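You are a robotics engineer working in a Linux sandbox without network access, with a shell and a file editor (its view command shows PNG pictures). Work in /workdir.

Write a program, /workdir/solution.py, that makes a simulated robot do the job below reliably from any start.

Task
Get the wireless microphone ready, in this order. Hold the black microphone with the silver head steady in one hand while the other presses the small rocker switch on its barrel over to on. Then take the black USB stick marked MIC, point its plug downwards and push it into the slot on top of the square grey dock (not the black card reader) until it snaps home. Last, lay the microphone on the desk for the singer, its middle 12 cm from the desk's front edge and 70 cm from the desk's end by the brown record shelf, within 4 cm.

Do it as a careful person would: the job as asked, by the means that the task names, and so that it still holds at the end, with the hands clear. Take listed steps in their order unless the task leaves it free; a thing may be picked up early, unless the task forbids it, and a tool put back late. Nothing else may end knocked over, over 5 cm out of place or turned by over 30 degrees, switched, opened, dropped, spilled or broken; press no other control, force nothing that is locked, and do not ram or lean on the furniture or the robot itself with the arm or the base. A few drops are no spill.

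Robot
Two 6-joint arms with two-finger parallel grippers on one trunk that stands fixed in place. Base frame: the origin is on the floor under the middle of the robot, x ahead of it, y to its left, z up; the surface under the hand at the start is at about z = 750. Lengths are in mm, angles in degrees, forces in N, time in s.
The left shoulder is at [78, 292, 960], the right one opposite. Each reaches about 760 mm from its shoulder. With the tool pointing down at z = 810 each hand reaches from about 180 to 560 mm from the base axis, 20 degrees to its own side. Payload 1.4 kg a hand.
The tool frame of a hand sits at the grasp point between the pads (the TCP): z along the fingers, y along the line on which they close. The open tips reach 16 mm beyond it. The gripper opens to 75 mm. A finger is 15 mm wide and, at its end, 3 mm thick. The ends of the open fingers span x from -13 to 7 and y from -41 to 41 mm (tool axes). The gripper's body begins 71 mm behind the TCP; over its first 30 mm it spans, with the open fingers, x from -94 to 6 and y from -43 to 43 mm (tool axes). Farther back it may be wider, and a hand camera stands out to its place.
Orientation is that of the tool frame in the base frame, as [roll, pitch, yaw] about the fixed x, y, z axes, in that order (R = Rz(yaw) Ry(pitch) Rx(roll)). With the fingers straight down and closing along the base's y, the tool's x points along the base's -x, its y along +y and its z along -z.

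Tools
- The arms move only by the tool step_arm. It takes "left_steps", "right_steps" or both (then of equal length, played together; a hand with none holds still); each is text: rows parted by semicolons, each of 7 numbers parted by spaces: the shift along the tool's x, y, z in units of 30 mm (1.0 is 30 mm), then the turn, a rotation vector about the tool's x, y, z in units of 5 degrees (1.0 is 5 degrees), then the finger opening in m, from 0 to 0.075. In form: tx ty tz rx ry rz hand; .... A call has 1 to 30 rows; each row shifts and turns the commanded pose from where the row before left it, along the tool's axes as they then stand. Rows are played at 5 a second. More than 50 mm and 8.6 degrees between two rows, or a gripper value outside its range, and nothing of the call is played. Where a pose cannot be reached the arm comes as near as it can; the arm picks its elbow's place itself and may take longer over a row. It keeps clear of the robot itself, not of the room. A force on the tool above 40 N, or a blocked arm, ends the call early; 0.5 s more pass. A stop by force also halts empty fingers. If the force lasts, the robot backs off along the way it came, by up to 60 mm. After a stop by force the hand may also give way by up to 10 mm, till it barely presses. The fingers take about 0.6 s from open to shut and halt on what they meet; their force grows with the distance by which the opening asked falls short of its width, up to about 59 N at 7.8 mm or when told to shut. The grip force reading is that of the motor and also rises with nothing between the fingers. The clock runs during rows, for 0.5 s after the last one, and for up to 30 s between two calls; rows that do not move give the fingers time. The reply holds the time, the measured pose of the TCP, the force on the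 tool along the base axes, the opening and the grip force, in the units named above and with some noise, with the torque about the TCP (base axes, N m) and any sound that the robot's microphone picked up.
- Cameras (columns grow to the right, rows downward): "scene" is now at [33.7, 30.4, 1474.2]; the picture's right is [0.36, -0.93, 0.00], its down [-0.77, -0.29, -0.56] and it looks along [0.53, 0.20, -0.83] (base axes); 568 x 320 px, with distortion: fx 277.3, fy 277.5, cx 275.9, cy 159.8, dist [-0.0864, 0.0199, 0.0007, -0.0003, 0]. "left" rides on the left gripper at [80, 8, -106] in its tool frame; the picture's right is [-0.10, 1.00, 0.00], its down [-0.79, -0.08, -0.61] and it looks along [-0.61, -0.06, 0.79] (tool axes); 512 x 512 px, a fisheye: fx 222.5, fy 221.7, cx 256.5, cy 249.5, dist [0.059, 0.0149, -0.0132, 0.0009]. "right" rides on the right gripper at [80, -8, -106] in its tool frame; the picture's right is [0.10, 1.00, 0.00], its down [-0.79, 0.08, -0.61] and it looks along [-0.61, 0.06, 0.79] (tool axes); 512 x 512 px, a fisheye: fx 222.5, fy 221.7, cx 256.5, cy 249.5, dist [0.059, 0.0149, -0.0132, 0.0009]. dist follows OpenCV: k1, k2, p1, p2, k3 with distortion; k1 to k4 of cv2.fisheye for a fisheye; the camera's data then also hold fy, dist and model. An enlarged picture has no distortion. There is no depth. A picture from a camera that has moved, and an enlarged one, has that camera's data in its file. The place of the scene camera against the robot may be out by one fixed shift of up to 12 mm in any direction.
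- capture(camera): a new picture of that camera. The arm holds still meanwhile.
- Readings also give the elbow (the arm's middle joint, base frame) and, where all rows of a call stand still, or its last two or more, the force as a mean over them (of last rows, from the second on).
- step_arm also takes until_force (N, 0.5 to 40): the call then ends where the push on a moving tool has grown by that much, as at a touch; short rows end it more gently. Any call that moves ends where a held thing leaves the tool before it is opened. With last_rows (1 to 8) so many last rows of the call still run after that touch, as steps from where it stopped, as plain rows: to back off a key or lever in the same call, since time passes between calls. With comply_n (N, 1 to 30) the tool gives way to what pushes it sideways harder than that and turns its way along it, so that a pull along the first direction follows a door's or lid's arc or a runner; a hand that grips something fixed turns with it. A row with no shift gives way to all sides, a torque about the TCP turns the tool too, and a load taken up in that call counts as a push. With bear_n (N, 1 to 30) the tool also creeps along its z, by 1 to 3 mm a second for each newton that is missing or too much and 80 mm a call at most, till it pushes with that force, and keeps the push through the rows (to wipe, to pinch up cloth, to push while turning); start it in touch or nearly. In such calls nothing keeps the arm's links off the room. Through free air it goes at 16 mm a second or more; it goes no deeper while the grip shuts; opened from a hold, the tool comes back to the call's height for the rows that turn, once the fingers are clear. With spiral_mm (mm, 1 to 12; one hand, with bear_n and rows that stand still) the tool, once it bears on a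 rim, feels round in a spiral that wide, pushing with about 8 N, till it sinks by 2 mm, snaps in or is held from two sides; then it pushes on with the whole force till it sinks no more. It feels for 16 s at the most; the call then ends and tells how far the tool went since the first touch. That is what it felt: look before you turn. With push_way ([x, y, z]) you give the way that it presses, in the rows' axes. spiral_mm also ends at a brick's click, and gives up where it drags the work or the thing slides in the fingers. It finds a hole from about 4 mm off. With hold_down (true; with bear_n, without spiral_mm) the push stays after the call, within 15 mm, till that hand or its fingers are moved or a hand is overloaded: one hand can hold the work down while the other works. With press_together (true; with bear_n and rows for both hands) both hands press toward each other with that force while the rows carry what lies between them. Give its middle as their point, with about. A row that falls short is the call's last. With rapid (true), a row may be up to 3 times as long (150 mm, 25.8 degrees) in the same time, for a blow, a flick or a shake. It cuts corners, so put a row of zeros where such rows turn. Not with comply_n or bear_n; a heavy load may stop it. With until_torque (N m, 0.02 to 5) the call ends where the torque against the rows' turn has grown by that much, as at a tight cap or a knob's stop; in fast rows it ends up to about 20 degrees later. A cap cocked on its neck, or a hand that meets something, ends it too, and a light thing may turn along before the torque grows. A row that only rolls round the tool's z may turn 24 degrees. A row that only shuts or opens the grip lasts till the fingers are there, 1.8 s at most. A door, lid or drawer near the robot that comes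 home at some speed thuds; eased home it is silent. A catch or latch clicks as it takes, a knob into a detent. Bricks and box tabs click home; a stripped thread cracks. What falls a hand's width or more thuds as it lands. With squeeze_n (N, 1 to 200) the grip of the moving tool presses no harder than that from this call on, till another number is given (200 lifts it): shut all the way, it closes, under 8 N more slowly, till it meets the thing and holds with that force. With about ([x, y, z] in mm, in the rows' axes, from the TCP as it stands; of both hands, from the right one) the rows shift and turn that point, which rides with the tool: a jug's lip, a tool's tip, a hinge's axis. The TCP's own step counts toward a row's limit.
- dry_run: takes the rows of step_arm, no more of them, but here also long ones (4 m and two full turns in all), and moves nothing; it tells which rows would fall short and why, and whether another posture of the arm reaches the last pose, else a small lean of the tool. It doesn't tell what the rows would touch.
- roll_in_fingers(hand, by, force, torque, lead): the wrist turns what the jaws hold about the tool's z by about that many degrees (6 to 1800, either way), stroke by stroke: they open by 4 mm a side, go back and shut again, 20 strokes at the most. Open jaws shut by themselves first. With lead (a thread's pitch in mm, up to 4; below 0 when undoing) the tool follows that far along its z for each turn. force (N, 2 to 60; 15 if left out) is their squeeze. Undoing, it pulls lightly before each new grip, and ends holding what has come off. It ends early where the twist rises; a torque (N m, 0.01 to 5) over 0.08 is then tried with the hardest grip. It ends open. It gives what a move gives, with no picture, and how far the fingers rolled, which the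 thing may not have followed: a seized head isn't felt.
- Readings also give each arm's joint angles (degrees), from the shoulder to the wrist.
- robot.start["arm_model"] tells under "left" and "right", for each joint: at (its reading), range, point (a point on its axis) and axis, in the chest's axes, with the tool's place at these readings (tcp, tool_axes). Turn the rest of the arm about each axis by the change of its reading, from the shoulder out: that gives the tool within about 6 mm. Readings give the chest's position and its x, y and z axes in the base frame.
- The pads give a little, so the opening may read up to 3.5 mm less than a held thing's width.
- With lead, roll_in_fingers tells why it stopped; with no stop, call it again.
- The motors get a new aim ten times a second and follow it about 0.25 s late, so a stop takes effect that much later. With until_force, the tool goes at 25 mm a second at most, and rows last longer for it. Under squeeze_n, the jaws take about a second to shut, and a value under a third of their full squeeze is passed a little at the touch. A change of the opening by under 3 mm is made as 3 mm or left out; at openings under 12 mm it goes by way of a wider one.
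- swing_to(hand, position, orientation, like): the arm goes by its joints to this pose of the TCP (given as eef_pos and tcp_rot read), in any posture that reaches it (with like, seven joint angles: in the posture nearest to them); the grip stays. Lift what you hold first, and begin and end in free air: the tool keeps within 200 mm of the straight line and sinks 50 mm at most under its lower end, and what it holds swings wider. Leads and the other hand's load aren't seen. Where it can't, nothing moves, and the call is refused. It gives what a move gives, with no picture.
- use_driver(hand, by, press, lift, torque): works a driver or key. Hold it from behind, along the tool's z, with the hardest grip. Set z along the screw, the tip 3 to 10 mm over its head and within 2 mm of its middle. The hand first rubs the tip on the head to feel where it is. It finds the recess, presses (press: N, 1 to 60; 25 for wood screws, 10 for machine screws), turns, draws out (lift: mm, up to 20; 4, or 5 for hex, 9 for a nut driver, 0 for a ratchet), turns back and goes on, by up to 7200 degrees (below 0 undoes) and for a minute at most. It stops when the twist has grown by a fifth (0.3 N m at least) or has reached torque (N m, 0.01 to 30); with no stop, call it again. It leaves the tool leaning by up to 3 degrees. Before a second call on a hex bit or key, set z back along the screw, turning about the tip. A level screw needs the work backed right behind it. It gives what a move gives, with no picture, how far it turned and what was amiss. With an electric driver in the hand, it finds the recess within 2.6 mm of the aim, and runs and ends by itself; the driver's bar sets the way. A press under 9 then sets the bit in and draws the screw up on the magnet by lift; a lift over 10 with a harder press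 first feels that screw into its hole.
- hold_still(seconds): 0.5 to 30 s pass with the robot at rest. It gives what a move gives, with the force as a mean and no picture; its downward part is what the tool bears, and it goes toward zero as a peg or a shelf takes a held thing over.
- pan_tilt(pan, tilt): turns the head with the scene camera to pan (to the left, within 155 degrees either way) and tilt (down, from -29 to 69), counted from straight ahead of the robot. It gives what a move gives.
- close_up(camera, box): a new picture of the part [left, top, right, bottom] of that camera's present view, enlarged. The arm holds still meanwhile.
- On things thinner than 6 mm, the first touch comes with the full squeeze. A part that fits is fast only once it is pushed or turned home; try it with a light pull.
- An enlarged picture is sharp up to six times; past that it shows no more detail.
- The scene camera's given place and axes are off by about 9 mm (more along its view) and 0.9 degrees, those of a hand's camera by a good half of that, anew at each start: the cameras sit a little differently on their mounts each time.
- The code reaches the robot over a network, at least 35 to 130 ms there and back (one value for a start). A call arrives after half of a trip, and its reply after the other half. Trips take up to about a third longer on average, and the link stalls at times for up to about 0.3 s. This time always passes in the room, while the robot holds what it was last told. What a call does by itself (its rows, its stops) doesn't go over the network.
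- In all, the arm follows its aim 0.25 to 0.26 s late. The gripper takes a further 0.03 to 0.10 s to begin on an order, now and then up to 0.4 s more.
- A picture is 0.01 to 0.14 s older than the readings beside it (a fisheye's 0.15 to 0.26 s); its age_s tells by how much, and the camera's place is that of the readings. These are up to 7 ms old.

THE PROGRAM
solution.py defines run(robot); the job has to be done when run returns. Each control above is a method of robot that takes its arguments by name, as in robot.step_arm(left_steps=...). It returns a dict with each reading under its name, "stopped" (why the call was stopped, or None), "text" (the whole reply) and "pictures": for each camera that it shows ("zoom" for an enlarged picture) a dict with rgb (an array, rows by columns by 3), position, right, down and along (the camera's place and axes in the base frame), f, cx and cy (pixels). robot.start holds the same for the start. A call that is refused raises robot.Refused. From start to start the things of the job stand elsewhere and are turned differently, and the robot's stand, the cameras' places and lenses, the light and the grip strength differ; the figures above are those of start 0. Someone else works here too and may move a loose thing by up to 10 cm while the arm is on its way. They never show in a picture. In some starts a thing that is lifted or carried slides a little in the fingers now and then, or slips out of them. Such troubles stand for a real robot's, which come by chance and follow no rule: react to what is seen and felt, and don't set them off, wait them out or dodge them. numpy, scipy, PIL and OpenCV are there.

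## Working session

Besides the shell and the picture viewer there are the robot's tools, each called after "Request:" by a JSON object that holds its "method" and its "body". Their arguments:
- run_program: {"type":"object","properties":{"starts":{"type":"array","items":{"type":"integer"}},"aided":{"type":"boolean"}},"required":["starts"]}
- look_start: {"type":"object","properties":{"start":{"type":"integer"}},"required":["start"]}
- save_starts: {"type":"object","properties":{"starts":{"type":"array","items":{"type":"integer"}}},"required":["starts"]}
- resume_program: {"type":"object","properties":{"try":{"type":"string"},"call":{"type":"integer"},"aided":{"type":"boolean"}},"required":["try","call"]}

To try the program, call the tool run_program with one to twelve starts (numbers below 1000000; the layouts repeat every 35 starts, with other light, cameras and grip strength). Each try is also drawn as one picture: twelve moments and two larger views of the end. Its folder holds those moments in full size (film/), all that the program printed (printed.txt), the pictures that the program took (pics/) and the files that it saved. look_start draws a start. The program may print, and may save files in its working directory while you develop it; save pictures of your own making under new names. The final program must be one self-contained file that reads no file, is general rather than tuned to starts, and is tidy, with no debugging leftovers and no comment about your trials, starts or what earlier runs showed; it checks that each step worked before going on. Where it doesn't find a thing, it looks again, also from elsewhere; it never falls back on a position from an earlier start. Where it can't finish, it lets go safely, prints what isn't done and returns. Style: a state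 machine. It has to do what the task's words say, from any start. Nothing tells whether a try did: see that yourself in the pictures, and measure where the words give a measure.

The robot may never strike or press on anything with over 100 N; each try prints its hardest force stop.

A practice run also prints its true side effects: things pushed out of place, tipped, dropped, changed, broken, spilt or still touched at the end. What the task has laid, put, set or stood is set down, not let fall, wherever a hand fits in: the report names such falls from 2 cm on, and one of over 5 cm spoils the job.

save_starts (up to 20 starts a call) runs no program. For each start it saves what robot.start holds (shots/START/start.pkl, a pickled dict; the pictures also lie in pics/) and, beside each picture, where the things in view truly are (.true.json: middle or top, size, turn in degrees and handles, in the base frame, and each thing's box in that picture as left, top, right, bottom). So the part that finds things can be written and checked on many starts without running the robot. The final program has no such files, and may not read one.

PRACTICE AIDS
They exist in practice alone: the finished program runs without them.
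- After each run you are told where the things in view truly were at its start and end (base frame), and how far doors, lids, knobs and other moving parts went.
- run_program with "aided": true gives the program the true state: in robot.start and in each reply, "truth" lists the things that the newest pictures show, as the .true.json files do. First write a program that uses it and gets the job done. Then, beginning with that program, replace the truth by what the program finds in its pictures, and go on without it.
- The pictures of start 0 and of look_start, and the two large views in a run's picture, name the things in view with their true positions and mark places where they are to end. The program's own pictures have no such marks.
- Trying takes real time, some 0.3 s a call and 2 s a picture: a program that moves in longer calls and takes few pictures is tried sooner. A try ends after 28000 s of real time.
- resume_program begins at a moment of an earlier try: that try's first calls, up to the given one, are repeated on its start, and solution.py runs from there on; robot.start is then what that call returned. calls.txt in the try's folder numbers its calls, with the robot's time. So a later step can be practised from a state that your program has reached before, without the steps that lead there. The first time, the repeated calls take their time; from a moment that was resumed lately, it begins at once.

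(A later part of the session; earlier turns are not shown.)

```bash
cd /workdir && dev/build.sh final && wc -l solution.py && cat src/p1_geometry.py src/p2_vision.py
```

```text
1858 solution.py
from contextlib import suppress

import cv2
import numpy as np
from scipy.spatial.distance import cdist
from scipy.spatial.transform import Rotation

DESK = 750.0
AHEAD, LEFT, UP = np.eye(3)


# ---------------------------------------------------------------- geometry

def unit(v):
    return v / np.linalg.norm(v, axis=-1, keepdims=True)


def heading(degrees):
    return np.array([np.cos(np.radians(degrees)), np.sin(np.radians(degrees)), 0.0])


def bearing(v):
    return np.degrees(np.arctan2(v[1], v[0]))


def turn(vector):
    return Rotation.from_rotvec(vector, degrees=True).as_matrix()


class Pose:
    """A rigid transform: place p (mm) and axes R (columns)."""

    def __init__(self, p=(0, 0, 0), R=np.eye(3)):
        self.p, self.R = np.array(p, float), np.array(R, float)

    def __matmul__(self, other):
        if isinstance(other, Pose):
            return Pose(self.p + self.R @ other.p, self.R @ other.R)
        return np.asarray(other, float) @ self.R.T + self.p

    def inv(self):
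        return Pose(-self.R.T @ self.p, self.R.T)

    def moved(self, shift, by=None):
        """Shifted, and turned about its own origin (base axes; mm, degrees)."""
        return Pose(self.p + shift, self.R if by is None else turn(by) @ self.R)

    def way_to(self, other):
        """The shift and turn that lead to the other pose."""
        return other.p - self.p, Rotation.from_matrix(other.R @ self.R.T).as_rotvec(degrees=True)

    def gap_to(self, other):
        return tuple(np.linalg.norm(part) for part in self.way_to(other))

    def line_to(self, other, mm=30.0, degrees=6.0):
        """Even steps that end at the other pose."""
        shift, by = self.way_to(other)
        count = int(max(np.linalg.norm(shift) / mm, np.linalg.norm(by) / degrees)) + 1
        return [self.moved(shift * k / count, by * k / count) for k in range(1, count + 1)]


def flat(place, yaw):
    return Pose(place, turn(yaw * UP))


def leaning(way, side, lean, point, place):
    """A tool that points along way, leant toward side (its camera's side), with one of its points at a place."""
    c, s = np.cos(np.radians(lean)), np.sin(np.radians(lean))
    x, z = side * c + way * s, way * c - side * s
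    R = np.column_stack([x, np.cross(z, x), z])
    return Pose(place - R @ point, R)


# ---------------------------------------------------------------- the arms' build

SHOULDERS = {"left": np.array([60.0, 300.0, 960.0]), "right": np.array([60.0, -300.0, 960.0])}
JOINT_LOW, JOINT_HIGH = np.array([-148, -88, 12, -88, -88, -118]), np.array([173, 118, 175, 88, 88, 118])
UPPER_ARM, FOREARM, FOREARM_BEND, WRIST_LINK = 264.0, np.hypot(245, 60), np.arctan2(60, 245), 74.1
STIFFNESS = np.array([80, 80, 80, 10, 10, 10]) * 1000 * np.radians(1) ** 2  # N mm for each square degree
FRICTION = np.array([0.12, 0.75, 0.25, 0.2, 0.2, 0.3])  # degrees that a joint trails before it moves
WRIST = np.array([-44.0, 0.0, -166.3])
LENS = np.array([80.0, 0.0, -106.0])
TIP, FINGER_END, HEEL = np.array([[5.8, 0.0, 16.0], [1.3, 0.0, 16.0], [-5.5, 0.0, 16.0]])


def joints_for(side, tool):
    """Joint angles for a tool pose, or None out of reach."""
    x, z, wrist = tool.R[:, 0], tool.R[:, 2], tool @ WRIST - SHOULDERS[side]
    out = heading(bearing(wrist))
    across = np.array([-out[1], out[0], 0.0])
    pitch = np.arctan2(z[2], z @ out)
    far, high = wrist @ out - 20 - WRIST_LINK * np.cos(pitch), wrist[2] - WRIST_LINK * np.sin(pitch)
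    span = np.hypot(far, high)
    if not 60 < span < UPPER_ARM + FOREARM:
        return None
    upper = np.arctan2(high, far) + np.arccos((UPPER_ARM ** 2 + span ** 2 - FOREARM ** 2) / (2 * UPPER_ARM * span))
    elbow = np.arccos((span ** 2 - UPPER_ARM ** 2 - FOREARM ** 2) / (2 * UPPER_ARM * FOREARM)) + FOREARM_BEND
    bend = (upper - elbow - pitch + np.pi) % (2 * np.pi) - np.pi
    roll = np.arctan2(x @ across, tool.R[:, 1] @ across)
    return np.degrees([np.arctan2(out[1], out[0]), np.pi / 2 - upper, elbow, bend, np.arcsin(z @ across), roll])


def tool_at(side, joints):
    """The tool pose for joint angles."""
    swing, lift, elbow, bend, yaw, roll = joints
    pose = flat(SHOULDERS[side], swing) @ Pose(20 * AHEAD, turn(lift * LEFT))
    pose = pose @ Pose(UPPER_ARM * UP, turn(elbow * LEFT)) @ Pose((-60, 0, 245), turn(bend * LEFT))
    return pose @ Pose(WRIST_LINK * UP, turn(-yaw * AHEAD) @ turn(roll * UP)) @ Pose(-WRIST)


def levers(side, joints, point):
    """How far a point of the tool goes for a degree of each joint."""
    place = tool_at(side, joints) @ point
    return np.array([(tool_at(side, joints + nudge) @ point - place) / 0.01 for nudge in 0.01 * np.eye(6)])


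def slack(side, *tools):
    """How many degrees the nearest joint stays from its end in these poses, with 3 mm of spare reach as one degree."""
    least = 90.0
    for tool in tools:
        joints = joints_for(side, tool)
        if joints is None:
            return -90.0
        spare = (UPPER_ARM + FOREARM) * (1 - np.cos((np.radians(joints[2]) - FOREARM_BEND) / 2))
        least = min(least, (joints - JOINT_LOW).min(), (JOINT_HIGH - joints).min(), spare / 3)
    return least


class Balls:
    """A body as a set of spheres, for clearances."""

    def __init__(self, centres=np.zeros((0, 3)), radii=np.zeros(0)):
        self.centres, self.radii = centres, radii

    @staticmethod
    def along(*chains):
        """From chains (first ball, last ball, count), each ball as x, y, z, radius."""
        rows = np.vstack([np.linspace(first, last, count) for first, last, count in chains])
        return Balls(rows[:, :3], rows[:, 3])

    def at(self, pose):
        return Balls(pose @ self.centres, self.radii)

    def __add__(self, other):
        return Balls(np.vstack([self.centres, other.centres]), np.append(self.radii, other.radii))

    def gap(self, other):
        return (cdist(self.centres, other.centres) - self.radii[:, None] - other.radii).min(initial=999.0)

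    def height(self):
        return (self.centres[:, 2] - self.radii).min() - DESK


CHEST = Balls.along(*[((x, -350, 845, 50), (x, 350, 845, 50), 24) for x in (70, 130)],
                    *[((60, y, 900, 75), (60, y, 980, 75), 3) for y in (-300, 300)])  # the plate and the arms' feet on it


def hand_body(opening):
    """The gripper with its camera and wrist, without the last 25 mm of the fingers."""
    chains = [((-44, 0, -105, 42), (-44, 0, -150, 34), 3), ((-44, 0, -180, 52), (-44, 0, -200, 52), 2),
              ((-10, 0, -115, 7), (70, 0, -115, 7), 8), ((88, -8, -116, 18), (88, 8, -116, 18), 2)]
    for sign in (-1, 1):
        near, far = sign * (opening / 2 + 4), sign * (opening / 2 + 13)
        chains += [((-4, near, -10, 5), (-7, far, -66, 14), 6), ((-26, near, -10, 5), (-68, far, -64, 13), 7),
                   ((-7, far, -70, 14), (-82, far, -70, 14), 6), ((-7, sign * 31, -80, 14), (-82, sign * 31, -80, 14), 6)]
    return Balls.along(*chains)


# ---------------------------------------------------------------- fitting shapes to pictures

# How a part stands out from its surround, as (layer of the view, sense).
DARK, LIGHT, EITHER, BLACK, BY_BLACK = (0, 1), (0, -1), (0, 0), (1, 1), (1, 0)


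def tint_of(rgb):
    logs = np.log(rgb + np.float32(10))
    return logs - logs.mean(axis=2, keepdims=True)


class View:
    """A picture with its camera, whose given place is corrected by a pose."""

    def __init__(self, picture, correction=Pose()):
        self.rgb = picture["rgb"]
        self.eye = correction @ picture["position"]
        self.axes = np.array([picture["right"], picture["down"], picture["along"]], float) @ correction.R.T
        self.focal = np.array([picture["f"], picture.get("fy", picture["f"])])
        self.centre = np.array([picture["cx"], picture["cy"]])
        self.model, self.dist = picture.get("model"), picture.get("dist")
        self.grey = self.rgb.astype(np.float32).mean(axis=2)
        self.level = cv2.GaussianBlur(np.sqrt(self.grey + 4), (0, 0), 0.8)
        self.layers = self.level, self.unshadowed()

    def unshadowed(self):
        """A layer in which only black things are dark: shadows keep the desk's warm hue."""
        hue = cv2.GaussianBlur(np.log((self.rgb[..., 0] + np.float32(3)) / (self.rgb[..., 2] + np.float32(3))), (0, 0), 1.5)
        dim, lit = np.percentile(self.level, [30, 85])
        unclipped = self.rgb.max(axis=2) <= max(245, np.percentile(self.rgb.max(axis=2), 20))
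        desk = np.median(hue[unclipped & (self.level >= np.percentile(self.level[unclipped], 85))])
        span = np.clip(desk - np.percentile(hue[self.level <= dim], 15), 0.06, 0.3)
        warm = 0.5 + 3 * (hue - desk + min(span / 2, span - 0.085)) / max(span, 0.12)
        warm = cv2.erode(warm, cv2.getStructuringElement(cv2.MORPH_ELLIPSE, (5, 5)))
        return 1.5 * cv2.GaussianBlur(np.clip(np.maximum(warm, 3 * self.level / lit - 1.9), 0, 1), (0, 0), 0.6)

    def boost(self, point):
        """Makes the faint steps on a dark thing at that place count."""
        self.layers = [8 * np.log(cv2.GaussianBlur(self.grey, (0, 0), 0.1 * self.pixels_per_mm(point)) + 4)]

    def favour_colour(self):
        """Makes what is coloured stand out in the place of what is black."""
        tint = tint_of(self.rgb)
        self.layers = self.level, cv2.GaussianBlur(-6 * np.linalg.norm(tint - np.median(tint, axis=(0, 1)), axis=2), (0, 0), 1)

    def project(self, points):
        q = (np.asarray(points, float) - self.eye) @ self.axes.T
        r = np.maximum(np.hypot(q[..., 0], q[..., 1]), 1e-9)
        if self.model == "fisheye":
            t = np.arctan2(r, q[..., 2])
            bent = t * np.polyval([*self.dist[::-1], 1], t * t)
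        else:
            bent = r / np.maximum(q[..., 2], 1e-3)
            if self.model:
                bent = bent * np.polyval([self.dist[1], self.dist[0], 1], bent * bent)
        return q[..., :2] * (bent / r)[..., None] * self.focal + self.centre

    def ray(self, uv):
        """The line of sight through a pixel of an enlarged picture."""
        return unit(np.append((uv - self.centre) / self.focal, 1.0) @ self.axes)

    def at_height(self, point, height):
        """Where the line of sight through a point meets that height."""
        return self.eye + (point - self.eye) * (height - self.eye[2]) / (point[2] - self.eye[2])

    def sample(self, image, uv):
        uv = np.asarray(uv, np.float32)
        flat = uv.reshape(-1, uv.shape[-2], 2)
        out = cv2.remap(image, flat[..., 0], flat[..., 1], cv2.INTER_LINEAR, borderMode=cv2.BORDER_REPLICATE)
        return out.reshape(uv.shape[:-1] + image.shape[2:])

    def shows(self, uv, margin=2):
        size = np.array(self.grey.shape[::-1])
        return np.all((uv >= margin) & (uv <= size - 1 - margin), axis=-1)

    def pixels_per_mm(self, point):
        return self.focal[0] / max((point - self.eye) @ self.axes[2], 30.0)


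def rounded_box(low, high, radius=0.0):
    """Points whose hull is a box with rounded edges."""
    low, high = np.array(low, float), np.array(high, float)
    a, b = np.meshgrid(np.radians(np.linspace(0, 90, 5)), np.radians(np.linspace(0, 90, 5)))
    octant = np.stack([np.cos(a) * np.cos(b), np.sin(a) * np.cos(b), np.sin(b)], -1).reshape(-1, 3)
    signs = np.array([[x, y, z] for x in (-1, 1) for y in (-1, 1) for z in (-1, 1)])
    reach = (high - low) / 2 - radius + radius * octant
    return np.unique(((low + high) / 2 + signs[:, None] * reach).reshape(-1, 3), axis=0)


def inside(uv, polygon, margin=0.0):
    """Which pixels lie in a convex polygon that has been widened by the margin."""
    side = unit(np.roll(polygon, -1, 0) - polygon)
    gap = uv[:, None] - polygon
    return np.all(gap[..., 0] * side[:, 1] - gap[..., 1] * side[:, 0] < margin, axis=1)


def hull(view, points):
    uv = view.project(points)
    order = cv2.convexHull(uv.astype(np.float32), returnPoints=False)[:, 0]
    return order, uv[order]


def trace(points, uv, spacing):
    """Even samples along a closed line, with their outward normals in the picture."""
    points, uv = np.vstack([points, points[:1]]), np.vstack([uv, uv[:1]])
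    step = np.diff(uv, axis=0)
    length = np.hypot(*step.T) + 1e-9
    run = np.concatenate([[0], np.cumsum(length)])
    at = np.arange(spacing / 2, run[-1], max(spacing, run[-1] / 1500))
    k = np.searchsorted(run, at) - 1
    part = ((at - run[k]) / length[k])[:, None]
    sense = np.sign(np.sum(uv[:-1, 0] * uv[1:, 1] - uv[1:, 0] * uv[:-1, 1]))
    normal = sense * step[k, ::-1] * [1, -1] / length[k, None]
    return points[k] * (1 - part) + points[k + 1] * part, normal


class Shape:
    """Convex solids and printed marks, each with its tone. A solid hides the outlines of those after it and of those with
    its own tone; one without a tone hides all."""

    def __init__(self, solids, marks=()):
        self.solids, self.marks = solids, marks

    def edges(self, view, pose, spacing, covers=()):
        hulls = [hull(view, pose @ points) for points, _ in self.solids]
        found = []
        for i, ((points, tone), (order, uv)) in enumerate(zip(self.solids, hulls)):
            if tone is None:
                continue
            X, normal = trace(points[order], uv, spacing)
            at = view.project(pose @ X)
            free = np.ones(len(X), bool)
            for j, (_, other) in enumerate(hulls):
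                if j < i or j > i and self.solids[j][1] in (None, tone):
                    free &= ~inside(at, other, 1.0)
            found.append((X[free], normal[free], np.tile(tone, (free.sum(), 1))))
        for line, outward, tone in self.marks:
            X, normal = trace(line, view.project(pose @ line), spacing)
            free = np.sum(unit(pose.inv() @ view.eye - X) * outward(X), axis=1) > 0.15
            found.append((X[free], normal[free], np.tile(tone, (free.sum(), 1))))
        X, normal, tone = (np.concatenate(column) for column in zip(*found))
        at = view.project(pose @ X)
        free = np.ones(len(X), bool)
        for cover in covers:
            free &= ~inside(at, hull(view, cover)[1], 4.0)
        return X[free], normal[free], tone[free]


def rises(view, uv, normal, tone, steps, span):
    """How much the picture changes in the expected sense over a span of steps along the samples' normals."""
    across, layer, sense = uv[:, None] + steps[:, None] * normal[:, None], tone[:, :1], tone[:, 1:]
    profile = np.choose(layer, [view.sample(image, across) for image in view.layers])
    change = profile[:, span:] - profile[:, :-span]
    return np.where(sense, change * sense, np.abs(change))


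def nearest_edges(view, uv, normal, tone, reach):
    """For each sample: how far along its normal the best edge lies, and how strong that is."""
    s = np.arange(-reach - 1.5, reach + 1.6, 0.5)
    slope = rises(view, uv, normal, tone, s, 4) / 2
    s, left, mid, right = s[3:-3], slope[:, :-2], slope[:, 1:-1], slope[:, 2:]
    merit = np.sqrt(np.maximum(mid, 0)) * np.exp(-0.5 * (s / reach) ** 2) * ((mid >= left) & (mid > right))
    rows, k = np.arange(len(uv)), merit.argmax(axis=1)
    left, mid, right = left[rows, k], mid[rows, k], right[rows, k]
    fine = 0.25 * (left - right) / np.minimum(left - 2 * mid + right, -1e-6)
    return s[k] + np.clip(fine, -0.5, 0.5), np.where(merit[rows, k] > 0, mid, 0)


def refine(view, shape, pose, guess, spread, covers=(), reaches=(2, 1.4, 1, 0.7, 0.5)):
    """Fits the shape's edges to the picture. spread: how far the guess may be off along and about its axes."""
    prior = np.kron(np.eye(2), guess.R.T) / np.array(spread, float)[:, None]
    for reach in np.maximum(2, np.array(reaches) * view.pixels_per_mm(pose.p)):
        X, normal, tone = shape.edges(view, pose, 4.0, covers)
        uv = view.project(pose @ X)
        X, uv, normal, tone = (column[view.shows(uv)] for column in (X, uv, normal, tone))
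        if len(X) < 12:
            return pose, 0.0
        gap, strength = nearest_edges(view, uv, normal, tone, reach)
        slope = np.column_stack([
            np.sum((view.project(pose.moved(d[:3], d[3:]) @ X) - uv) * normal, axis=1) / 0.01
            for d in 0.01 * np.eye(6)])
        trust = np.clip(strength / 0.4, 0, 1)
        off, step = np.concatenate(guess.way_to(pose)), np.zeros(6)
        for width in (reach, reach / 2, reach / 3, reach / 4):
            weight = trust / (1 + ((gap - slope @ step) / width) ** 2) ** 2 / max(4.0, reach ** 2)
            system = slope.T @ (slope * weight[:, None]) + prior.T @ prior
            step = np.linalg.solve(system, slope.T @ (gap * weight) - prior.T @ prior @ off)
        pose = pose.moved(step[:3], step[3:])
    change = rises(view, view.project(pose @ X), normal, tone, np.array([-reach, reach]), 1)
    return pose, float(np.mean(np.tanh(change / 0.6)))


def search(view, shape, guesses, radius, covers=(), keep=3, grain=1.2):
    """Slides each guess over the picture by up to radius (mm); gives the poses whose edges agree best."""
    density = view.pixels_per_mm(np.mean([guess.p for guess in guesses], axis=0))
    scale = min(1.0, 1 / (grain * density))
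    r = int(radius * density * scale) + 1
    fields = []
    for image in view.layers:
        small = cv2.GaussianBlur(cv2.resize(image, None, fx=scale, fy=scale, interpolation=cv2.INTER_AREA), (0, 0), 1)
        slopes = np.gradient(small)
        fields.append([np.pad(slope / (np.hypot(*slopes) + 0.25), 2 * r) for slope in slopes])
    found = []
    for guess in guesses:
        X, normal, tone = shape.edges(view, guess, 2.5 / scale, covers)
        corners = np.rint((view.project(guess @ X) + 0.5) * scale - 0.5).astype(int) + r
        total = np.zeros((2 * r + 1, 2 * r + 1), np.float32)
        for (u, v), (nu, nv), (layer, sense) in zip(corners, normal.astype(np.float32), tone.tolist()):
            down, right = fields[layer]
            if 0 <= u < right.shape[1] - 2 * r and 0 <= v < right.shape[0] - 2 * r:
                window = np.s_[v:v + 2 * r + 1, u:u + 2 * r + 1]
                agree = nu * right[window] + nv * down[window]
                total += agree * sense if sense else np.abs(agree)
        v, u = np.unravel_index(total.argmax(), total.shape)
        sight = view.ray(view.project(guess.p) + (np.array([u, v]) - r) / scale)
        place = view.eye + sight * np.linalg.norm(guess.p - view.eye)
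        found.append((total.max() / max(len(X), 1), Pose(place, guess.R)))
    return [pose for _, pose in sorted(found, key=lambda item: -item[0])[:keep]]


def locate(view, shape, guess, spread, radius, covers=(), tries=14):
    """The pose near the guess that fits the picture best, and the share of its edges that were found. Each band of
    distances from the camera gets its own try."""
    dice = np.random.default_rng(0)
    best, score = guess, -1.0
    for share in (1.0, 0.4, 0.15):
        centre, reach = best, radius * share
        for band in np.linspace(-reach, reach, tries * max(2, int(reach / 6))).reshape(-1, tries):
            turns = dice.uniform(-1.7, 1.7, (tries, 3)) * spread[3:] * share @ guess.R.T
            guesses = [centre.moved(depth * unit(centre.p - view.eye), by) for depth, by in zip(band, turns)]
            start, = search(view, shape, guesses, reach + 2, covers, keep=1, grain=max(0.7, reach / 40))
            pose, fit = refine(view, shape, start, guess, spread, covers)
            if fit > score:
                best, score = pose, fit
    near = refine(view, shape, guess, guess, spread, covers, reaches=(3, 2, 1.4, 1, 0.7, 0.5))  # shadows can lure the search off
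    return near if near[1] > score else (best, score)


def recognise(view, shape, guesses, spread, radius):
    """The same from many guesses at a thing on the desk, whose height is known."""
    starts = search(view, shape, guesses, radius)
    fits = [locate(view, shape, Pose(view.at_height(start.p, guesses[0].p[2]), start.R), spread, radius / 3, tries=6)
            for start in starts]
    return max(fits, key=lambda fit: fit[1])
```

```bash
cd /workdir && cat src/p3_things.py
```

```text
# ---------------------------------------------------------------- the things

def lathe(*profile):
    """Points of a round body about the x axis, from (x, radius) pairs."""
    return np.array([(x, *r * heading(a)[:2]) for x, r in profile for a in range(0, 360, 10)])


def printed(corners, height, tone):
    return np.array([(x, y, height) for x, y in corners]), lambda points: UP, tone


def oblong(left, right, low, high):
    return [(left, low), (right, low), (right, high), (left, high)]


def arc(x, half_x, half_y, first, last):
    return [(x + half_x * heading(a)[0], half_y * heading(a)[1]) for a in np.linspace(first, last, 17)]


# The microphone: x runs to its head, z to its switch.
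MIC = Shape([(lathe((-97.5, 12.5), (-96.8, 14), (-95, 14.6), (5, 16.6)), BLACK), (lathe((4, 16.6), (44, 20.7)), BLACK),
             (lathe((44, 22.4), (48.5, 25.6), (81, 25.6), (98, 16), (101.5, 8)), None)],
            [(lathe((44, 21)), lambda points: unit(points * [0, 1, 1]), BY_BLACK)] * 2)
MIC_BODY = Balls.along(((-84, 0, 0, 16), (40, 0, 0, 21), 10), ((62, 0, 0, 26), (74, 0, 0, 26), 2))
SWITCH = np.array([-21.5, 0.0, 19.0])
PRESS_POINT = np.array([-19.0, -1.0, 23.5])
MIC_WEIGHT, MIC_BALANCE = 2.1, 15 * AHEAD


def rocker(angle):
    """The switch as it stands out of the barrel, with its I and O."""

    def on_top(corners):
        return Pose((-21.5, 0, 15.8), turn(angle * LEFT)) @ [(x, y, 5.2) for x, y in corners]

    foot = [(x, y, 16.2) for x, y in oblong(-29.3, -13.7, -4.1, 4.1)]
    marks = (oblong(2.4, 5.4, -0.28, 0.28), LIGHT), (arc(-4, 1.5, 1.5, 0, 339), LIGHT), (arc(-4, 0.8, 0.8, 0, 339), DARK)
    return Shape([(np.vstack([on_top(oblong(-7.7, 7.7, -3.8, 3.8)), foot]), EITHER)],
                 [(on_top(line), lambda points: UP, tone) for line, tone in marks] * 2)


SWITCH_OFF, SWITCH_ON = rocker(-10), rocker(10)

# The stick: x runs to its plug, z out of its label.
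LETTER_M = [(5.5, 4.6), (3.7, 4.6), (3.7, -3.1), (1.7, 4.6), (0.2, 4.6), (-1.9, -3.1), (-1.9, 4.6), (-3.6, 4.6),
            (-3.6, -4.6), (-0.9, -4.6), (0.9, 2.1), (2.8, -4.6), (5.5, -4.6)]
LETTER_C = arc(-13, -4.75, 4.85, 32, 328) + arc(-13, -2.6, 3.05, 328, 32)
STICK_CASE, STICK_PLUG = rounded_box([-27, -9.5, -4.5], [15, 9.5, 4.5], 1.5), rounded_box([14, -6, -2.25], [27, 6, 2.25])
STICK = Shape([(STICK_CASE, DARK), (STICK_PLUG, EITHER)],
              [printed(letter, 4.6, LIGHT) for letter in (LETTER_M, oblong(-7.25, -5.35, -4.6, 4.6), LETTER_C)])
STICK_CLOSE = Shape([(STICK_CASE, EITHER), (STICK_PLUG, EITHER)], STICK.marks)
COLOURED_STICK = Shape([(STICK_CASE, BLACK), (STICK_PLUG, EITHER)])
STICK_BODY = Balls.along(((-20, 0, 0, 10), (20, 0, 0, 10), 5))

# The dock: its origin is the slot, y runs to its back, away from the words "label to back".
SLOT = [printed(oblong(-6.4, 6.4, -2.6, 2.6), 0, DARK)]
WORDS = [printed(oblong(left, right, -23.1, -19.5), 0, LIGHT) for left, right in ((-19.4, -5.3), (-2.7, 2.8), (5.3, 19.2))]
DOCK = Shape([(rounded_box([-35, -35, -27.5], [35, 35, 0], 5.7), EITHER)], SLOT * 4 + WORDS * 2)
SEAMS = [(flat((0, 0, 0), yaw) @ [(35, y, z) for y, z in oblong(-29, 29, -19.8, -18.4)], lambda points, yaw=yaw: heading(yaw), DARK)
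         for yaw in (0, 90, 180, 270)]
DOCK_CLOSE = Shape(DOCK.solids, SLOT * 4 + WORDS + SEAMS)
DOCK_BODY = Balls.along(*[((-23, y, -13, 14), (23, y, -13, 14), 4) for y in (-23, -8, 8, 23)])


def mic_lying(place, yaw, roll=0.0):
    return flat((place[0], place[1], DESK + 21.5), yaw) @ Pose(R=turn(-4 * LEFT) @ turn(roll * AHEAD))


def stick_lying(place, yaw, roll=0):
    return flat((place[0], place[1], DESK + (9.5 if roll % 180 else 4.5)), yaw) @ Pose(R=turn(roll * AHEAD))


def roll_of(pose):
    return np.degrees(np.arctan2(pose.R[2, 1], pose.R[2, 2]))


def patch(view, pose, left, right, low, high, height):
    """The colours on an oblong of a thing."""
    x, y = np.meshgrid(np.linspace(left, right, 24), np.linspace(low, high, 8))
    points = np.stack([x, y, np.full_like(x, height)], axis=-1)
    return view.sample(view.rgb, view.project(pose @ points)).reshape(-1, 3).astype(float)


def find_switch(view, mic, state, covers, span):
    """The microphone, slid and rolled (by up to span) to where its switch is seen; and how well that fits."""
    guesses = [mic @ Pose(R=turn(roll * AHEAD)) for roll in range(-span, span + 1, 8)]
    guesses = [guess for guess in guesses if guess.R[:, 2] @ unit(view.eye - guess @ SWITCH) > 0.25
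               and view.shows(view.project(guess @ SWITCH), 50)]
    fits = [refine(view, state, start, guess, (4, 1, 1, 4, 0.3, 0.3), covers, reaches=(0.7, 0.5, 0.3))
            for guess in guesses for start in search(view, state, [guess], 4, covers, grain=0.2)]
    return max(fits, key=lambda fit: fit[1], default=(mic, 0.0))


def switch_roll(view, mic):
    """How far the lying microphone is rolled, by the lump that its switch makes on the barrel. If that is hidden, a guess:
    a rolling microphone stops where its switch meets the desk."""
    toward = mic.inv() @ view.eye
    rolls = np.degrees(np.arctan2(-toward[1], toward[2]) + np.arcsin(np.linspace(-1, 1, 41)))
    top = SWITCH + [(x, y, 0) for x in range(-5, 6) for y in range(-3, 4)]
    levels = np.array([[view.sample(view.level, view.project(mic @ Pose(along * AHEAD, turn(roll * AHEAD)) @ top)).mean()
                        for along in (-17, 0, 17)] for roll in rolls])
    steps = levels[:, 1:2] - levels[:, ::2]
    lump = np.maximum(steps.min(axis=1), -steps.max(axis=1))
    return rolls[lump.argmax()] if lump.max() > 1.2 else 135.0


def find_mic(view, place):
    """Only a black barrel with a lighter head counts."""
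    guesses = [mic_lying(view.at_height(place, DESK + 21.5), yaw) for yaw in range(0, 360, 8)]
    mic, score = recognise(view, MIC, guesses, (20, 20, 20, 0.1, 1.5, 4), 70)
    mic = Pose(view.at_height(mic.p, DESK + 21.5), mic.R)
    barrel, head = (np.percentile(patch(view, mic, *span, -8, 8, 0), share) for span, share in (((-90, 30), 80), ((58, 88), 50)))
    return mic, score if barrel < min(0.8 * head, 0.45 * np.percentile(view.grey, 70)) else 0.0


def magnification(view, mic):
    """How much larger than life the desk looks, as the camera's given height is not exact; by the microphone's length."""
    seen = lying = mic_lying(mic.p, bearing(mic.R[:, 0]))
    for _ in range(3):
        seen, _ = refine(view, MIC, seen, Pose(seen.p, lying.R), (60, 60, 60, 0.1, 0.3, 4))
    return np.clip((view.eye - lying.p)[2] / (view.eye - seen.p)[2], 0.97, 1.04)


def find_stick(view, place):
    """Only a black stick counts. It shows the right label, or that faces away and its outline fits all the better."""
    best, score = None, 0.0
    for roll in (0, 180, 90, -90):
        guesses = [stick_lying(place, yaw, roll) for yaw in range(0, 360, 10)]
        stick, fit = recognise(view, STICK, guesses, (20, 20, 15, 1, 1, 5), 18) if abs(roll) != 90 else \
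            recognise(view, STICK, guesses, (20, 15, 20, 1, 5, 1), 18)
        fit -= 0.12 if roll else 0
        top = patch(view, flat(stick.p, bearing(stick.R[:, 0])), -24, 12, -3, 3, guesses[0].p[2] - DESK).max(axis=1)
        lettered = np.ptp(np.percentile(top, [15, 85])) > 0.2 * np.median(view.grey)
        if np.percentile(top, 15) < 0.42 * np.median(view.grey) and lettered == (roll == 0) and fit > score:
            best, score = stick_lying(view.at_height(stick.p, guesses[0].p[2]), bearing(stick.R[:, 0]), roll), fit
        if score > 0.75:
            break
    return best, score


def find_coloured_stick(view, place):
    view.favour_colour()
    guesses = [stick_lying(view.at_height(place, DESK + 7), yaw) for yaw in range(0, 360, 10)]
    stick, fit = recognise(view, COLOURED_STICK, guesses, (20, 20, 15, 1, 1, 5), 12)
    return stick_lying(view.at_height(stick.p, DESK + 4.5), bearing(stick.R[:, 0])), fit


def find_dock(view, place):
    """Only a box with words beside its slot counts, and not a black one."""
    tilts = [np.zeros(3)] + [18 * heading(way) for way in range(0, 360, 60)]
    guesses = [flat(view.at_height(place, DESK + 18) + 11 * UP, yaw).moved(0, by) for yaw in range(0, 360, 10) for by in tilts]
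    starts = search(view, DOCK, guesses, 45, keep=3, grain=1.0)
    fits = [locate(view, DOCK, Pose(view.at_height(start.p, DESK + 32), start.R), (1.5, 1.5, 8, 10, 10, 4), 3, tries=20)
            for start in starts]
    dock, score = max(fits, key=lambda fit: fit[1])
    black = np.median(patch(view, dock, -20, 20, 6, 26, 0)) < 0.25 * np.percentile(view.grey, 70)
    height = DESK + 27.5 * dock.R[2, 2] + 33 * np.abs(dock.R[2, :2]).sum()
    return Pose(view.at_height(dock.p, height), dock.R), 0.0 if black else score


# ---------------------------------------------------------------- the desk, from the head's camera

def disc(mm, cell):
    return cv2.getStructuringElement(cv2.MORPH_ELLIPSE, (int(mm / cell) | 1,) * 2)


class Desk:
    """The desk's top as seen from above: its corner by the shelf, and what is dark or coloured on it."""

    CELL = 3.0

    def __init__(self, view, corner=None):
        x, y = np.meshgrid(np.arange(100, 1300, self.CELL), np.arange(-700, 800, self.CELL), indexing="ij")
        self.grid = np.stack([x, y, np.full_like(x, DESK)], axis=-1)
        uv = view.project(self.grid)
        shown = view.shows(uv)
        self.corner = corner or self.find_corner(np.log(view.sample(view.grey, uv) + 25), shown)
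        rgb = view.sample(view.rgb, uv).astype(np.float32)
        light, tint = rgb.max(axis=2), tint_of(rgb)
        bare = cv2.blur(cv2.morphologyEx(light, cv2.MORPH_CLOSE, np.ones((41, 41))), (9, 9))
        self.on_top = shown & (self.margin(self.grid) > 4)
        self.darkness = np.clip(1 - light / np.maximum(bare, 1), 0, 1) * self.on_top
        self.black = (light < 0.33 * np.percentile(light[self.on_top], 70)) & self.on_top
        self.tint = cv2.blur(tint - np.median(tint[self.on_top], axis=0), (5, 5))

    def find_corner(self, level, shown):
        """The corner's frame: x runs along the front edge away from the shelf's end, y into the desk."""
        slope = np.stack(np.gradient(cv2.GaussianBlur(level, (0, 0), 1.2)), axis=-1)
        strong = shown & (np.hypot(slope[..., 0], slope[..., 1]) > 0.02)
        places, slope = self.grid[strong][:, :2], slope[strong]

        def brightest_step(angles, chosen):
            lines = []
            for angle in angles:
                normal = heading(angle)[:2]
                rise = slope[chosen] @ normal
                rise = np.clip(rise, 0, 0.2) * (rise > 0.95 * np.hypot(*slope[chosen].T))
                votes = np.convolve(np.bincount((places[chosen] @ normal + 2000).astype(int), rise, 4000), np.hanning(11), "same")
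                lines.append((votes.max(), angle, votes.argmax() - 1999.5))
            return max(lines)[1:]

        inward, front = brightest_step(np.arange(-80, 10, 0.5), np.hypot(*places.T) < 1000)
        depth = places @ heading(inward)[:2] - front
        along, end = brightest_step(np.arange(-3, 3.1, 0.5) + inward - 90, (depth > 10) & (depth < 350))
        corner = np.linalg.solve([heading(inward)[:2], heading(along)[:2]], [front, end])
        return flat((*corner, DESK), inward - 90)

    def margin(self, points):
        """How far points lie inside the front edge and the end."""
        return (self.corner.inv() @ points)[..., :2].min(axis=-1)

    def spots(self, length, width, count, last, grey=False):
        """The places within reach that look most like a black or grey oblong of that size. The pose in which it was
        last seen, if there is one, and the places near that come first."""
        near = np.s_[40:250, 60:410]
        grid, darkness = self.grid[near], self.darkness[near]
        likeness = np.exp(-((darkness - 0.6) / 0.2) ** 2) if grey else np.minimum(darkness, 0.6)
        u, v = np.mgrid[-40:41, -40:41] * self.CELL
        merit = np.zeros_like(likeness)
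        for c, s, _ in map(heading, range(0, 180, 12)):
            beyond = np.maximum(np.abs(u * c + v * s) - length / 2, np.abs(v * c - u * s) - width / 2)
            body, ring = beyond < 0, (beyond > 4) & (beyond < 10 + width / 3)
            merit = np.maximum(merit, cv2.filter2D(likeness, -1, np.float32(body / body.sum() - ring / ring.sum())))
        merit *= self.on_top[near]
        if last:
            yield last.p
            merit *= np.exp(-np.linalg.norm(grid - last.p, axis=-1) / 400)
        for _ in range(count):
            place = grid.reshape(-1, 3)[merit.argmax()]
            yield place
            merit[np.linalg.norm(grid - place, axis=-1) < length * 0.6] = 0

    def coloured(self, point):
        """For red, green and blue: the place near a point that has the most of it."""
        near = self.on_top & (np.linalg.norm(self.grid - point, axis=-1) < 230)
        return self.grid[near][self.tint[near].argmax(axis=0)]

    def clutter(self, known):
        """Black things other than the known ones, as balls; wide ones count as taller."""
        found = Balls()
        for width, radius, stride in ((24, 13, 4), (130, 38, 10)):
            core = cv2.erode(cv2.morphologyEx(self.black.astype(np.uint8), cv2.MORPH_OPEN, disc(width, self.CELL)),
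                             disc(1.5 * radius, self.CELL))
            centres = self.grid[::stride, ::stride][core[::stride, ::stride] > 0] + radius * UP
            centres = centres[(cdist(centres, known.centres) - known.radii).min(axis=1) > 16]
            found += Balls(centres, np.full(len(centres), radius))
        return found
```

```bash
cd /workdir && cat src/p4_arm.py
```

```text
# ---------------------------------------------------------------- moving and looking

class Setback(Exception):
    """A step did not work out."""


class Thing:
    """Something of the job. Its place is where it lies, or where it lay before a hand took it."""

    def __init__(self, name, shape, body=None, place=None):
        self.name, self.shape, self.body, self.place = name, shape, body, place
        self.holder = None

    @property
    def landmarks(self):
        """The points that a picture of it should take in: those of its fitted parts that no fingers hide."""
        points = np.vstack([points for points, tone in self.shape.solids if tone])
        return np.maximum(points, -45) if self.holder else points

    @property
    def pose(self):
        return self.holder.pose @ self.holder.hold if self.holder else self.place

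    def balls(self):
        return self.body.at(self.pose) if self.pose else Balls()

    def outline(self, doubt):
        """The shape to fit. Once its place is nearly known, edges count whatever is behind them."""
        if self.shape is DOCK and doubt < 30:
            return DOCK_CLOSE
        return STICK_CLOSE if self.shape is STICK and doubt < 8 else self.shape


class Link:
    """The robot, with its newest readings."""

    def __init__(self, robot):
        self.robot, self.readings, self.sounds, self.slips = robot, robot.start, "", set()

    def call(self, control, **arguments):
        try:
            reply = getattr(self.robot, control)(**arguments)
        except self.robot.Refused as refusal:
            raise Setback(f"{control} was refused: {refusal}") from refusal
        if "left_eef_pos" in reply:
            self.readings = reply
        self.sounds += " ".join(line for line in reply["text"].splitlines() if line.startswith("heard"))
        self.slips |= {side for side in SHOULDERS if f"({side} hand): the held thing left" in reply["text"]}
        return reply

    def play(self, moves):
        """Leads each of these arms through its aims, all at the same time."""
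        rows = {arm: arm.rows(aims) for arm, aims in moves.items()}
        count = max(map(len, rows.values()))
        rows = {arm.side + "_steps": own + arm.rows([arm.aim] * (count - len(own))) for arm, own in rows.items()}
        for first in range(0, count, 30):
            reply = self.call("step_arm", **{key: ";".join(own[first:first + 30]) for key, own in rows.items()})
            if reply["stopped"] or "as far as the arm can" in reply["text"]:
                for arm in moves:
                    arm.aim, arm.astray = arm.reading, True
                raise Setback(f"a move fell short: {reply['stopped'] or 'out of reach'}")
        for arm in moves:
            if arm.emptied:
                raise Setback(f"the {arm.thing.name} has left the {arm.side} hand")

    def enlarge(self, camera, whole, points, margin):
        """An enlarged picture of points, with a margin (mm); whole is that camera's full view."""
        uv = whole.project((points[:, None] + margin * np.vstack([np.eye(3), -np.eye(3)])).reshape(-1, 3))
        size = np.array(whole.grey.shape[::-1])
        half = np.clip(np.ptp(uv, axis=0) / 2, size / 12, size / 4)
        middle = np.clip((uv.min(axis=0) + uv.max(axis=0)) / 2, half, size - half)
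        while whole.model == "fisheye" and np.hypot(*(np.abs(middle - whole.centre) + half)) > 0.48 * size[0]:
            middle += 0.05 * (whole.centre - middle)  # the lens's rim cannot be enlarged
        box = [int(edge) for edge in (*(middle - half), *(middle + half))]
        return self.call("close_up", camera=camera, box=box)["pictures"]["zoom"]


FINGER_POINT = np.array([(x, y, z) for z, ends, thickness in ((16, (5.8, -5.5), 2.6), (-9.9, (6.2, -27.3), 6.8))
                         for x in ends for y in (0.1, thickness)])
FINGER_ROOT = np.vstack([FINGER_POINT[4:] + 0.7 * UP, [(x, y, -68) for x in (8, -88) for y in (0, 30)]])
FINGER = np.vstack([FINGER_POINT, FINGER_ROOT])


def pair(corners, opening):
    """A part of a finger, on both fingers."""
    return [(corners + [0, opening / 2, 0]) * [1, sign, 1] for sign in (-1, 1)]


class Arm:
    """One arm. Its readings are off by a shift and a turn, which each sight of a known thing measures anew."""

    def __init__(self, link, side):
        self.link, self.side = link, side
        self.view = View(link.readings["pictures"][side], self.reading.inv())
        self.shift, self.turn = np.zeros(3), np.zeros(3)
        self.lens_shift = None
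        self.aim, self.astray, self.asked_opening = self.reading, True, 75.0
        self.way, self.lead = np.zeros(6), np.zeros(6)
        self.thing = self.hold = self.grip = None

    @property
    def reading(self):
        angles = Rotation.from_euler("xyz", self.link.readings[self.side + "_tcp_rot"], degrees=True)
        return Pose(self.link.readings[self.side + "_eef_pos"], angles.as_matrix())

    @property
    def pose(self):
        return self.reading.moved(self.shift, self.turn)

    @property
    def opening(self):
        return self.link.readings[self.side + "_opening"]

    @property
    def emptied(self):
        """Whether the thing that the fingers should hold has left them. A stop can halt them before they are shut."""
        return self.thing and (self.side in self.link.slips or self.opening < (24 if self.thing.shape is MIC else 3))

    def joints(self, pose=None):
        """The joint angles as they read now, or as they will read in a pose."""
        joints = joints_for(self.side, self.reading if pose is None else pose.moved(-self.shift, -self.turn))
        if joints is None:
            raise Setback(f"the {self.side} arm cannot reach that far")
        return joints

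    def pose_at(self, joints):
        return tool_at(self.side, joints).moved(self.shift, self.turn)

    def balls(self):
        return hand_body(self.opening).at(self.pose)

    def take(self, thing):
        """The pads have centred the thing and squared it to them. The grip stays as taken, the hold as last seen."""
        hold = self.pose.inv() @ thing.pose
        axis, kept = (hold.R[:, 0], AHEAD + UP) if thing.shape is MIC else (hold.R[:, np.abs(hold.R[1]).argmax()], LEFT)
        self.hold = self.grip = hold.moved(-hold.p * LEFT, np.degrees(np.cross(axis, unit(axis * kept))))
        self.thing, thing.holder = thing, self
        self.link.slips.discard(self.side)

    def release(self, opening):
        if self.thing and self.thing.holder is self:
            self.thing.holder = None
        self.thing = None
        self.fingers(opening)

    def forget_bearings(self):
        self.shift, self.turn = np.zeros(3), np.zeros(3)

    def rows(self, aims):
        """The rows that lead through these aims."""
        rows = []
        for goal in aims:
            for aim in self.aim.line_to(goal, 48, 8.3):
                shift, by = self.aim.way_to(aim)
                numbers = (*(shift @ self.aim.R / 30), *(by @ self.aim.R / 5), self.asked_opening / 1000)
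                rows.append(" ".join(f"{number:.5f}" for number in numbers))
                self.aim = aim
        return rows

    def send(self, aims):
        """Rows count from the commanded pose. While that is unknown, as after a stop, a swing on the spot sets it first."""
        if self.astray:
            place, angles, joints = (self.link.readings[self.side + name] for name in ("_eef_pos", "_tcp_rot", "_joint angles"))
            here = self.reading
            with suppress(Setback):
                self.link.call("swing_to", hand=self.side, position=list(place), orientation=list(angles), like=list(joints))
                self.aim, self.astray = here, False
        self.link.play({self: aims})

    def push(self, point, force):
        """By how much the soft joints' aims must lead to press with a force at a point of the tool."""
        return levers(self.side, self.joints(), point) @ force / STIFFNESS

    def burden(self, joints):
        """The same to carry the microphone."""
        loaded = self.thing and self.thing.shape is MIC
        return levers(self.side, joints, self.hold @ MIC_BALANCE) @ UP * MIC_WEIGHT / STIFFNESS if loaded else np.zeros(6)

    def follow(self, route, pushes=None):
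        """Goes through joint angles, one set a row. Each joint's aim leads by its friction, by what it has lacked and by
        its share of the load and of a push."""
        aims, last = [], self.joints()
        for joints, push in zip(route, pushes or [0] * len(route)):
            moving = np.abs(joints - last) > FRICTION / 4
            self.way, last = np.where(moving, np.sign(joints - last), self.way), np.where(moving, joints, last)
            aim = joints + FRICTION * self.way + self.lead + self.burden(joints) + push
            aims.append(tool_at(self.side, np.clip(aim, JOINT_LOW - 8 * np.eye(6)[2], JOINT_HIGH)))
        self.send(aims + aims[-1:] * (1 if pushes else 2))

    def learn(self, joints):
        """Adds to the lead of the joints that have stopped short of these angles."""
        miss = joints - self.joints()
        most = np.array([0.2, 0.8, 0.8, 2.4, 2.4, 1.2])
        self.lead = np.clip(self.lead + 0.7 * np.clip(miss, -2, 2) * (miss * self.way > 0), -most, most)

    def move(self, goal, step=15.0, within=4.0, tries=4):
        """In a straight line, with corrections till the fingertips are that near their place."""
        for attempt in range(tries):
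            if attempt:
                self.learn(self.joints(goal))
            self.follow([self.joints(pose) for pose in self.pose.line_to(goal, step)])
            miss = np.linalg.norm(self.pose @ TIP - goal @ TIP)
            if miss < within:
                break
        if miss > 35:
            raise Setback(f"the {self.side} hand does not get where it is sent")

    def relax(self):
        """Puts each joint's aim in the middle of its friction."""
        self.way[:] = 0
        self.follow([self.joints()])

    def nudge(self, point, shift):
        """Moves a point of the tool a little with the light joints. The aim is only shifted, as turns come in coarse
        steps; the shoulder's share of that is lost in its friction."""
        joints, light = self.joints(), [0, 2, 3]
        change, arms = np.zeros(6), levers(self.side, joints, point)[light]
        change[light] = np.linalg.solve(arms @ arms.T + 0.3 * np.eye(3), arms @ shift)  # damped: elbow and wrist can line up
        change /= max(1, np.abs(change).max() / 2)
        way = np.where(np.abs(change) > FRICTION / 8, np.sign(change), self.way)
        change += 0.8 * FRICTION * (way - self.way)
        change[1], self.way = -change[2] - change[3], way
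        self.send([self.aim.moved(change @ levers(self.side, joints, WRIST))] * 2)

    def trim(self, point, place, within, tries=8):
        """Brings a point of the tool the last millimetres to its place."""
        for _ in range(tries):
            miss = place - self.pose @ point
            if np.linalg.norm(miss * [1, 1, 0.4]) < within:
                break
            self.nudge(point, 0.8 * miss)

    def touch_down(self, goal):
        """Comes to a pose at the desk by way of a light touch, which tells the true height."""
        lowest = min(-12, DESK - 7 - (goal @ TIP)[2])
        self.follow([self.joints(goal.moved(height * UP)) for height in np.arange(12, lowest, -3)])
        self.relax()
        height = (self.pose @ [TIP, HEEL])[:, 2].min() - DESK
        if height > 22:
            raise Setback(f"the {self.side} hand has met something above the desk")
        say("touch", round(height, 1))
        self.shift[2] -= height
        if np.linalg.norm(self.pose @ TIP - goal @ TIP) < 10:
            self.trim(TIP, goal @ TIP, 1.2, tries=4)
        if np.linalg.norm(self.pose @ TIP - goal @ TIP) > 4:
            self.move(goal, step=3, within=2.5)

    def travel(self, goal, obstacles):
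        """By the joints, in an arch as high as the obstacles ask. An empty hand wants the more room the farther it is
        from the ends of its way; a held thing stays low."""
        first, last = self.joints(), self.joints(goal)
        self.lead = np.zeros(6)
        body = hand_body(self.opening) + Balls(TIP[None], np.array([8.0]))
        if self.thing:
            body += self.thing.body.at(self.hold)

        def room(pose):
            return min(body.at(pose).gap(obstacles), body.at(pose).height())

        def spare(pose):
            wanted = [tight - 3 + (0 if self.thing else np.linalg.norm(pose.p - end) / 6) for end, tight in ends]
            return room(pose) - min(40, *wanted)

        routes, ends = [], [(pose.p, room(pose)) for pose in (self.pose, goal)]
        count = 4 + int(max(np.abs(last - first).max() / 6, self.pose.gap_to(goal)[0] / (16 if self.thing else 30)))
        for arch in (0, 3, 6, 10, 15, 22):
            route = [first + (last - first) * s - np.eye(6)[1] * arch * min(1, 4 * s, 4 - 4 * s)
                     for s in np.linspace(0, 1, count + 1)[1:]]
            routes.append((min(spare(self.pose_at(joints)) for joints in route), -arch, route))
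            if routes[-1][0] >= 0:
                break
        lacking, _, route = max(routes)
        say("travel", self.side, _, round(lacking), [round(tight) for _, tight in ends])
        if lacking < -45:
            raise Setback(f"the {self.side} hand has no free way")
        self.follow(route)
        if self.pose.gap_to(goal)[0] > 6:
            self.move(goal)

    def fingers(self, opening):
        self.asked_opening = opening
        self.send([self.aim] * 5)

    def look(self, points, margin):
        """An enlarged picture of the points, from the hand as it is believed to stand."""
        picture = self.link.enlarge(self.side, self.view, self.pose.inv() @ points, margin)
        return View(picture, self.pose @ Pose(np.zeros(3) if self.lens_shift is None else self.lens_shift) @ self.reading.inv())

    def covers(self):
        """What the fingers and the thing in them hide."""
        held = [self.thing.pose @ points for points, _ in self.thing.shape.solids] if self.thing else []
        return [self.pose @ points for points in pair(FINGER, self.opening)] + held

    def fingertips(self):
        """The fingers' points, as a thing to look at."""
        parts = (FINGER_POINT, DARK), (FINGER_ROOT, None)
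        shape = Shape([(points, tone) for part, tone in parts for points in pair(part, self.opening)])
        return Thing(self.side + " fingers", shape, place=self.pose)

    def camera_error(self):
        """How well the open fingers are seen, and how far the camera then sits from its given place."""
        seen, score = self.behold(self.fingertips(), 12, 0.4)
        return score, TIP - self.pose.inv() @ (seen @ TIP)

    def adopt(self, seen, believed):
        """Puts the difference between a thing as seen and as believed down to the arm's readings."""
        self.shift, self.turn = self.reading.way_to(believed @ seen.inv() @ self.pose)

    def behold(self, thing, doubt, twist, covers=(), faint=False):
        """Where a thing is seen that is within doubt (mm) and about twist (degrees) of where it is believed to be; and
        how well it fits."""
        self.link.call("hold_still", seconds=0.5)
        shape, holder = thing.outline(doubt), thing.holder
        if holder and holder is not self:
            fingers = [(holder.hold.inv() @ points, None) for points in pair(FINGER, holder.opening)]
            shape = Shape(shape.solids + fingers, shape.marks)
        view = self.look(thing.pose @ thing.landmarks, 12 + doubt)
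        if faint or shape is DOCK_CLOSE:
            view.boost(thing.pose.p)
        if shape is COLOURED_STICK:
            view.favour_colour()
        axes = np.array([0.05 if thing.shape is MIC else 1, 1, 1])
        seen, score = locate(view, shape, thing.pose, (*[doubt / 3] * 3, *(twist * axes)), doubt, covers)
        if score < 0.65 and doubt < 30:
            wider = 2 * twist + (0 if thing.holder else 2)
            farther, fit = locate(view, shape, thing.pose, (*[doubt / 3 + 4] * 3, *(wider * axes)), doubt + 12, covers)
            seen, score = (farther, fit) if fit > max(score + 0.15, 0.6) else (seen, score)
        return seen, score

    def observe(self, thing, doubt, twist, covers=()):
        seen, score = self.behold(thing, doubt, twist, covers)
        if score < (0.66 if doubt > 30 else 0.35):
            raise Setback(f"the {self.side} hand does not see the {thing.name} where it should be")
        return seen

    def sight(self, thing, doubt, twist):
        """Takes the arm's bearings from a thing."""
        self.adopt(self.observe(thing, doubt, twist, self.covers()), thing.pose)

    def guide(self, other, doubt):
        """Gives the other arm its bearings against the stick in this hand: each camera looks at the other hand's part.
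        A look tells places across its line of sight best, and turns about it. False if neither look has found anything."""
        aside = (self.pose.inv() @ (other.pose @ LENS))[1]
        hiding = [(self.hold.inv() @ finger, None) for finger in pair(FINGER, self.opening) if np.sign(finger[0, 1]) * aside > 40]
        stick = Thing("stick", Shape(STICK_CLOSE.solids + hiding), place=self.thing.pose)
        known = np.zeros((2, 3, 3))
        for viewer, least in ((other, 0.84), (self, 0.7)):
            if viewer is other:
                seen, fit = other.behold(stick, doubt, 2 + doubt / 15, other.covers(), faint=True)
            else:
                fingers, fit = self.behold(other.fingertips(), doubt, 2 + doubt / 10, self.covers())
                seen = other.pose @ fingers.inv() @ stick.pose
            if fit > least and (not known.any() or stick.pose.gap_to(seen)[0] < doubt + 3):
                line = unit(stick.pose.p - viewer.pose @ LENS)
                told = np.array([np.eye(3) - 0.9 * np.outer(line, line), np.outer(line, line) + 0.15 * np.eye(3)])
                known += told
                change = np.linalg.solve(known, told @ np.array(stick.pose.way_to(seen))[..., None])[..., 0]
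                other.adopt(stick.pose.moved(*change), stick.pose)
                doubt = min(doubt, 16)
        say("guide", other.shift, other.turn)
        return known.any()

    def gauge_hold(self, doubt):
        """Finds how the thing sits in the fingers, between which it can slide and pivot."""
        twist = 0.4 + 0.7 * doubt * np.abs(self.hold.R[1])
        self.hold = self.pose.inv() @ self.observe(self.thing, doubt, twist, self.covers()[:2])
```

```bash
cd /workdir && grep -nE '\b(say|tr|peek|truth|open\(|pickle|debug)' solution.py | grep -vE 'travel|trace|trim|tries|trust|try|tray|true|trail|transform|trip' ; python3 -m pyflakes solution.py 2>&1 | head; cp solution.py /workdir/final_v1.py
```

```text
1181:def plan_corner(dock, hold, drift, tried, obstacles):
1189:    return max(roomy, key=lambda corner: min(rooms[corner], 8) + wanted @ corner - 1.5 * tried.count(corner))
python3.13: No module named pyflakes
```

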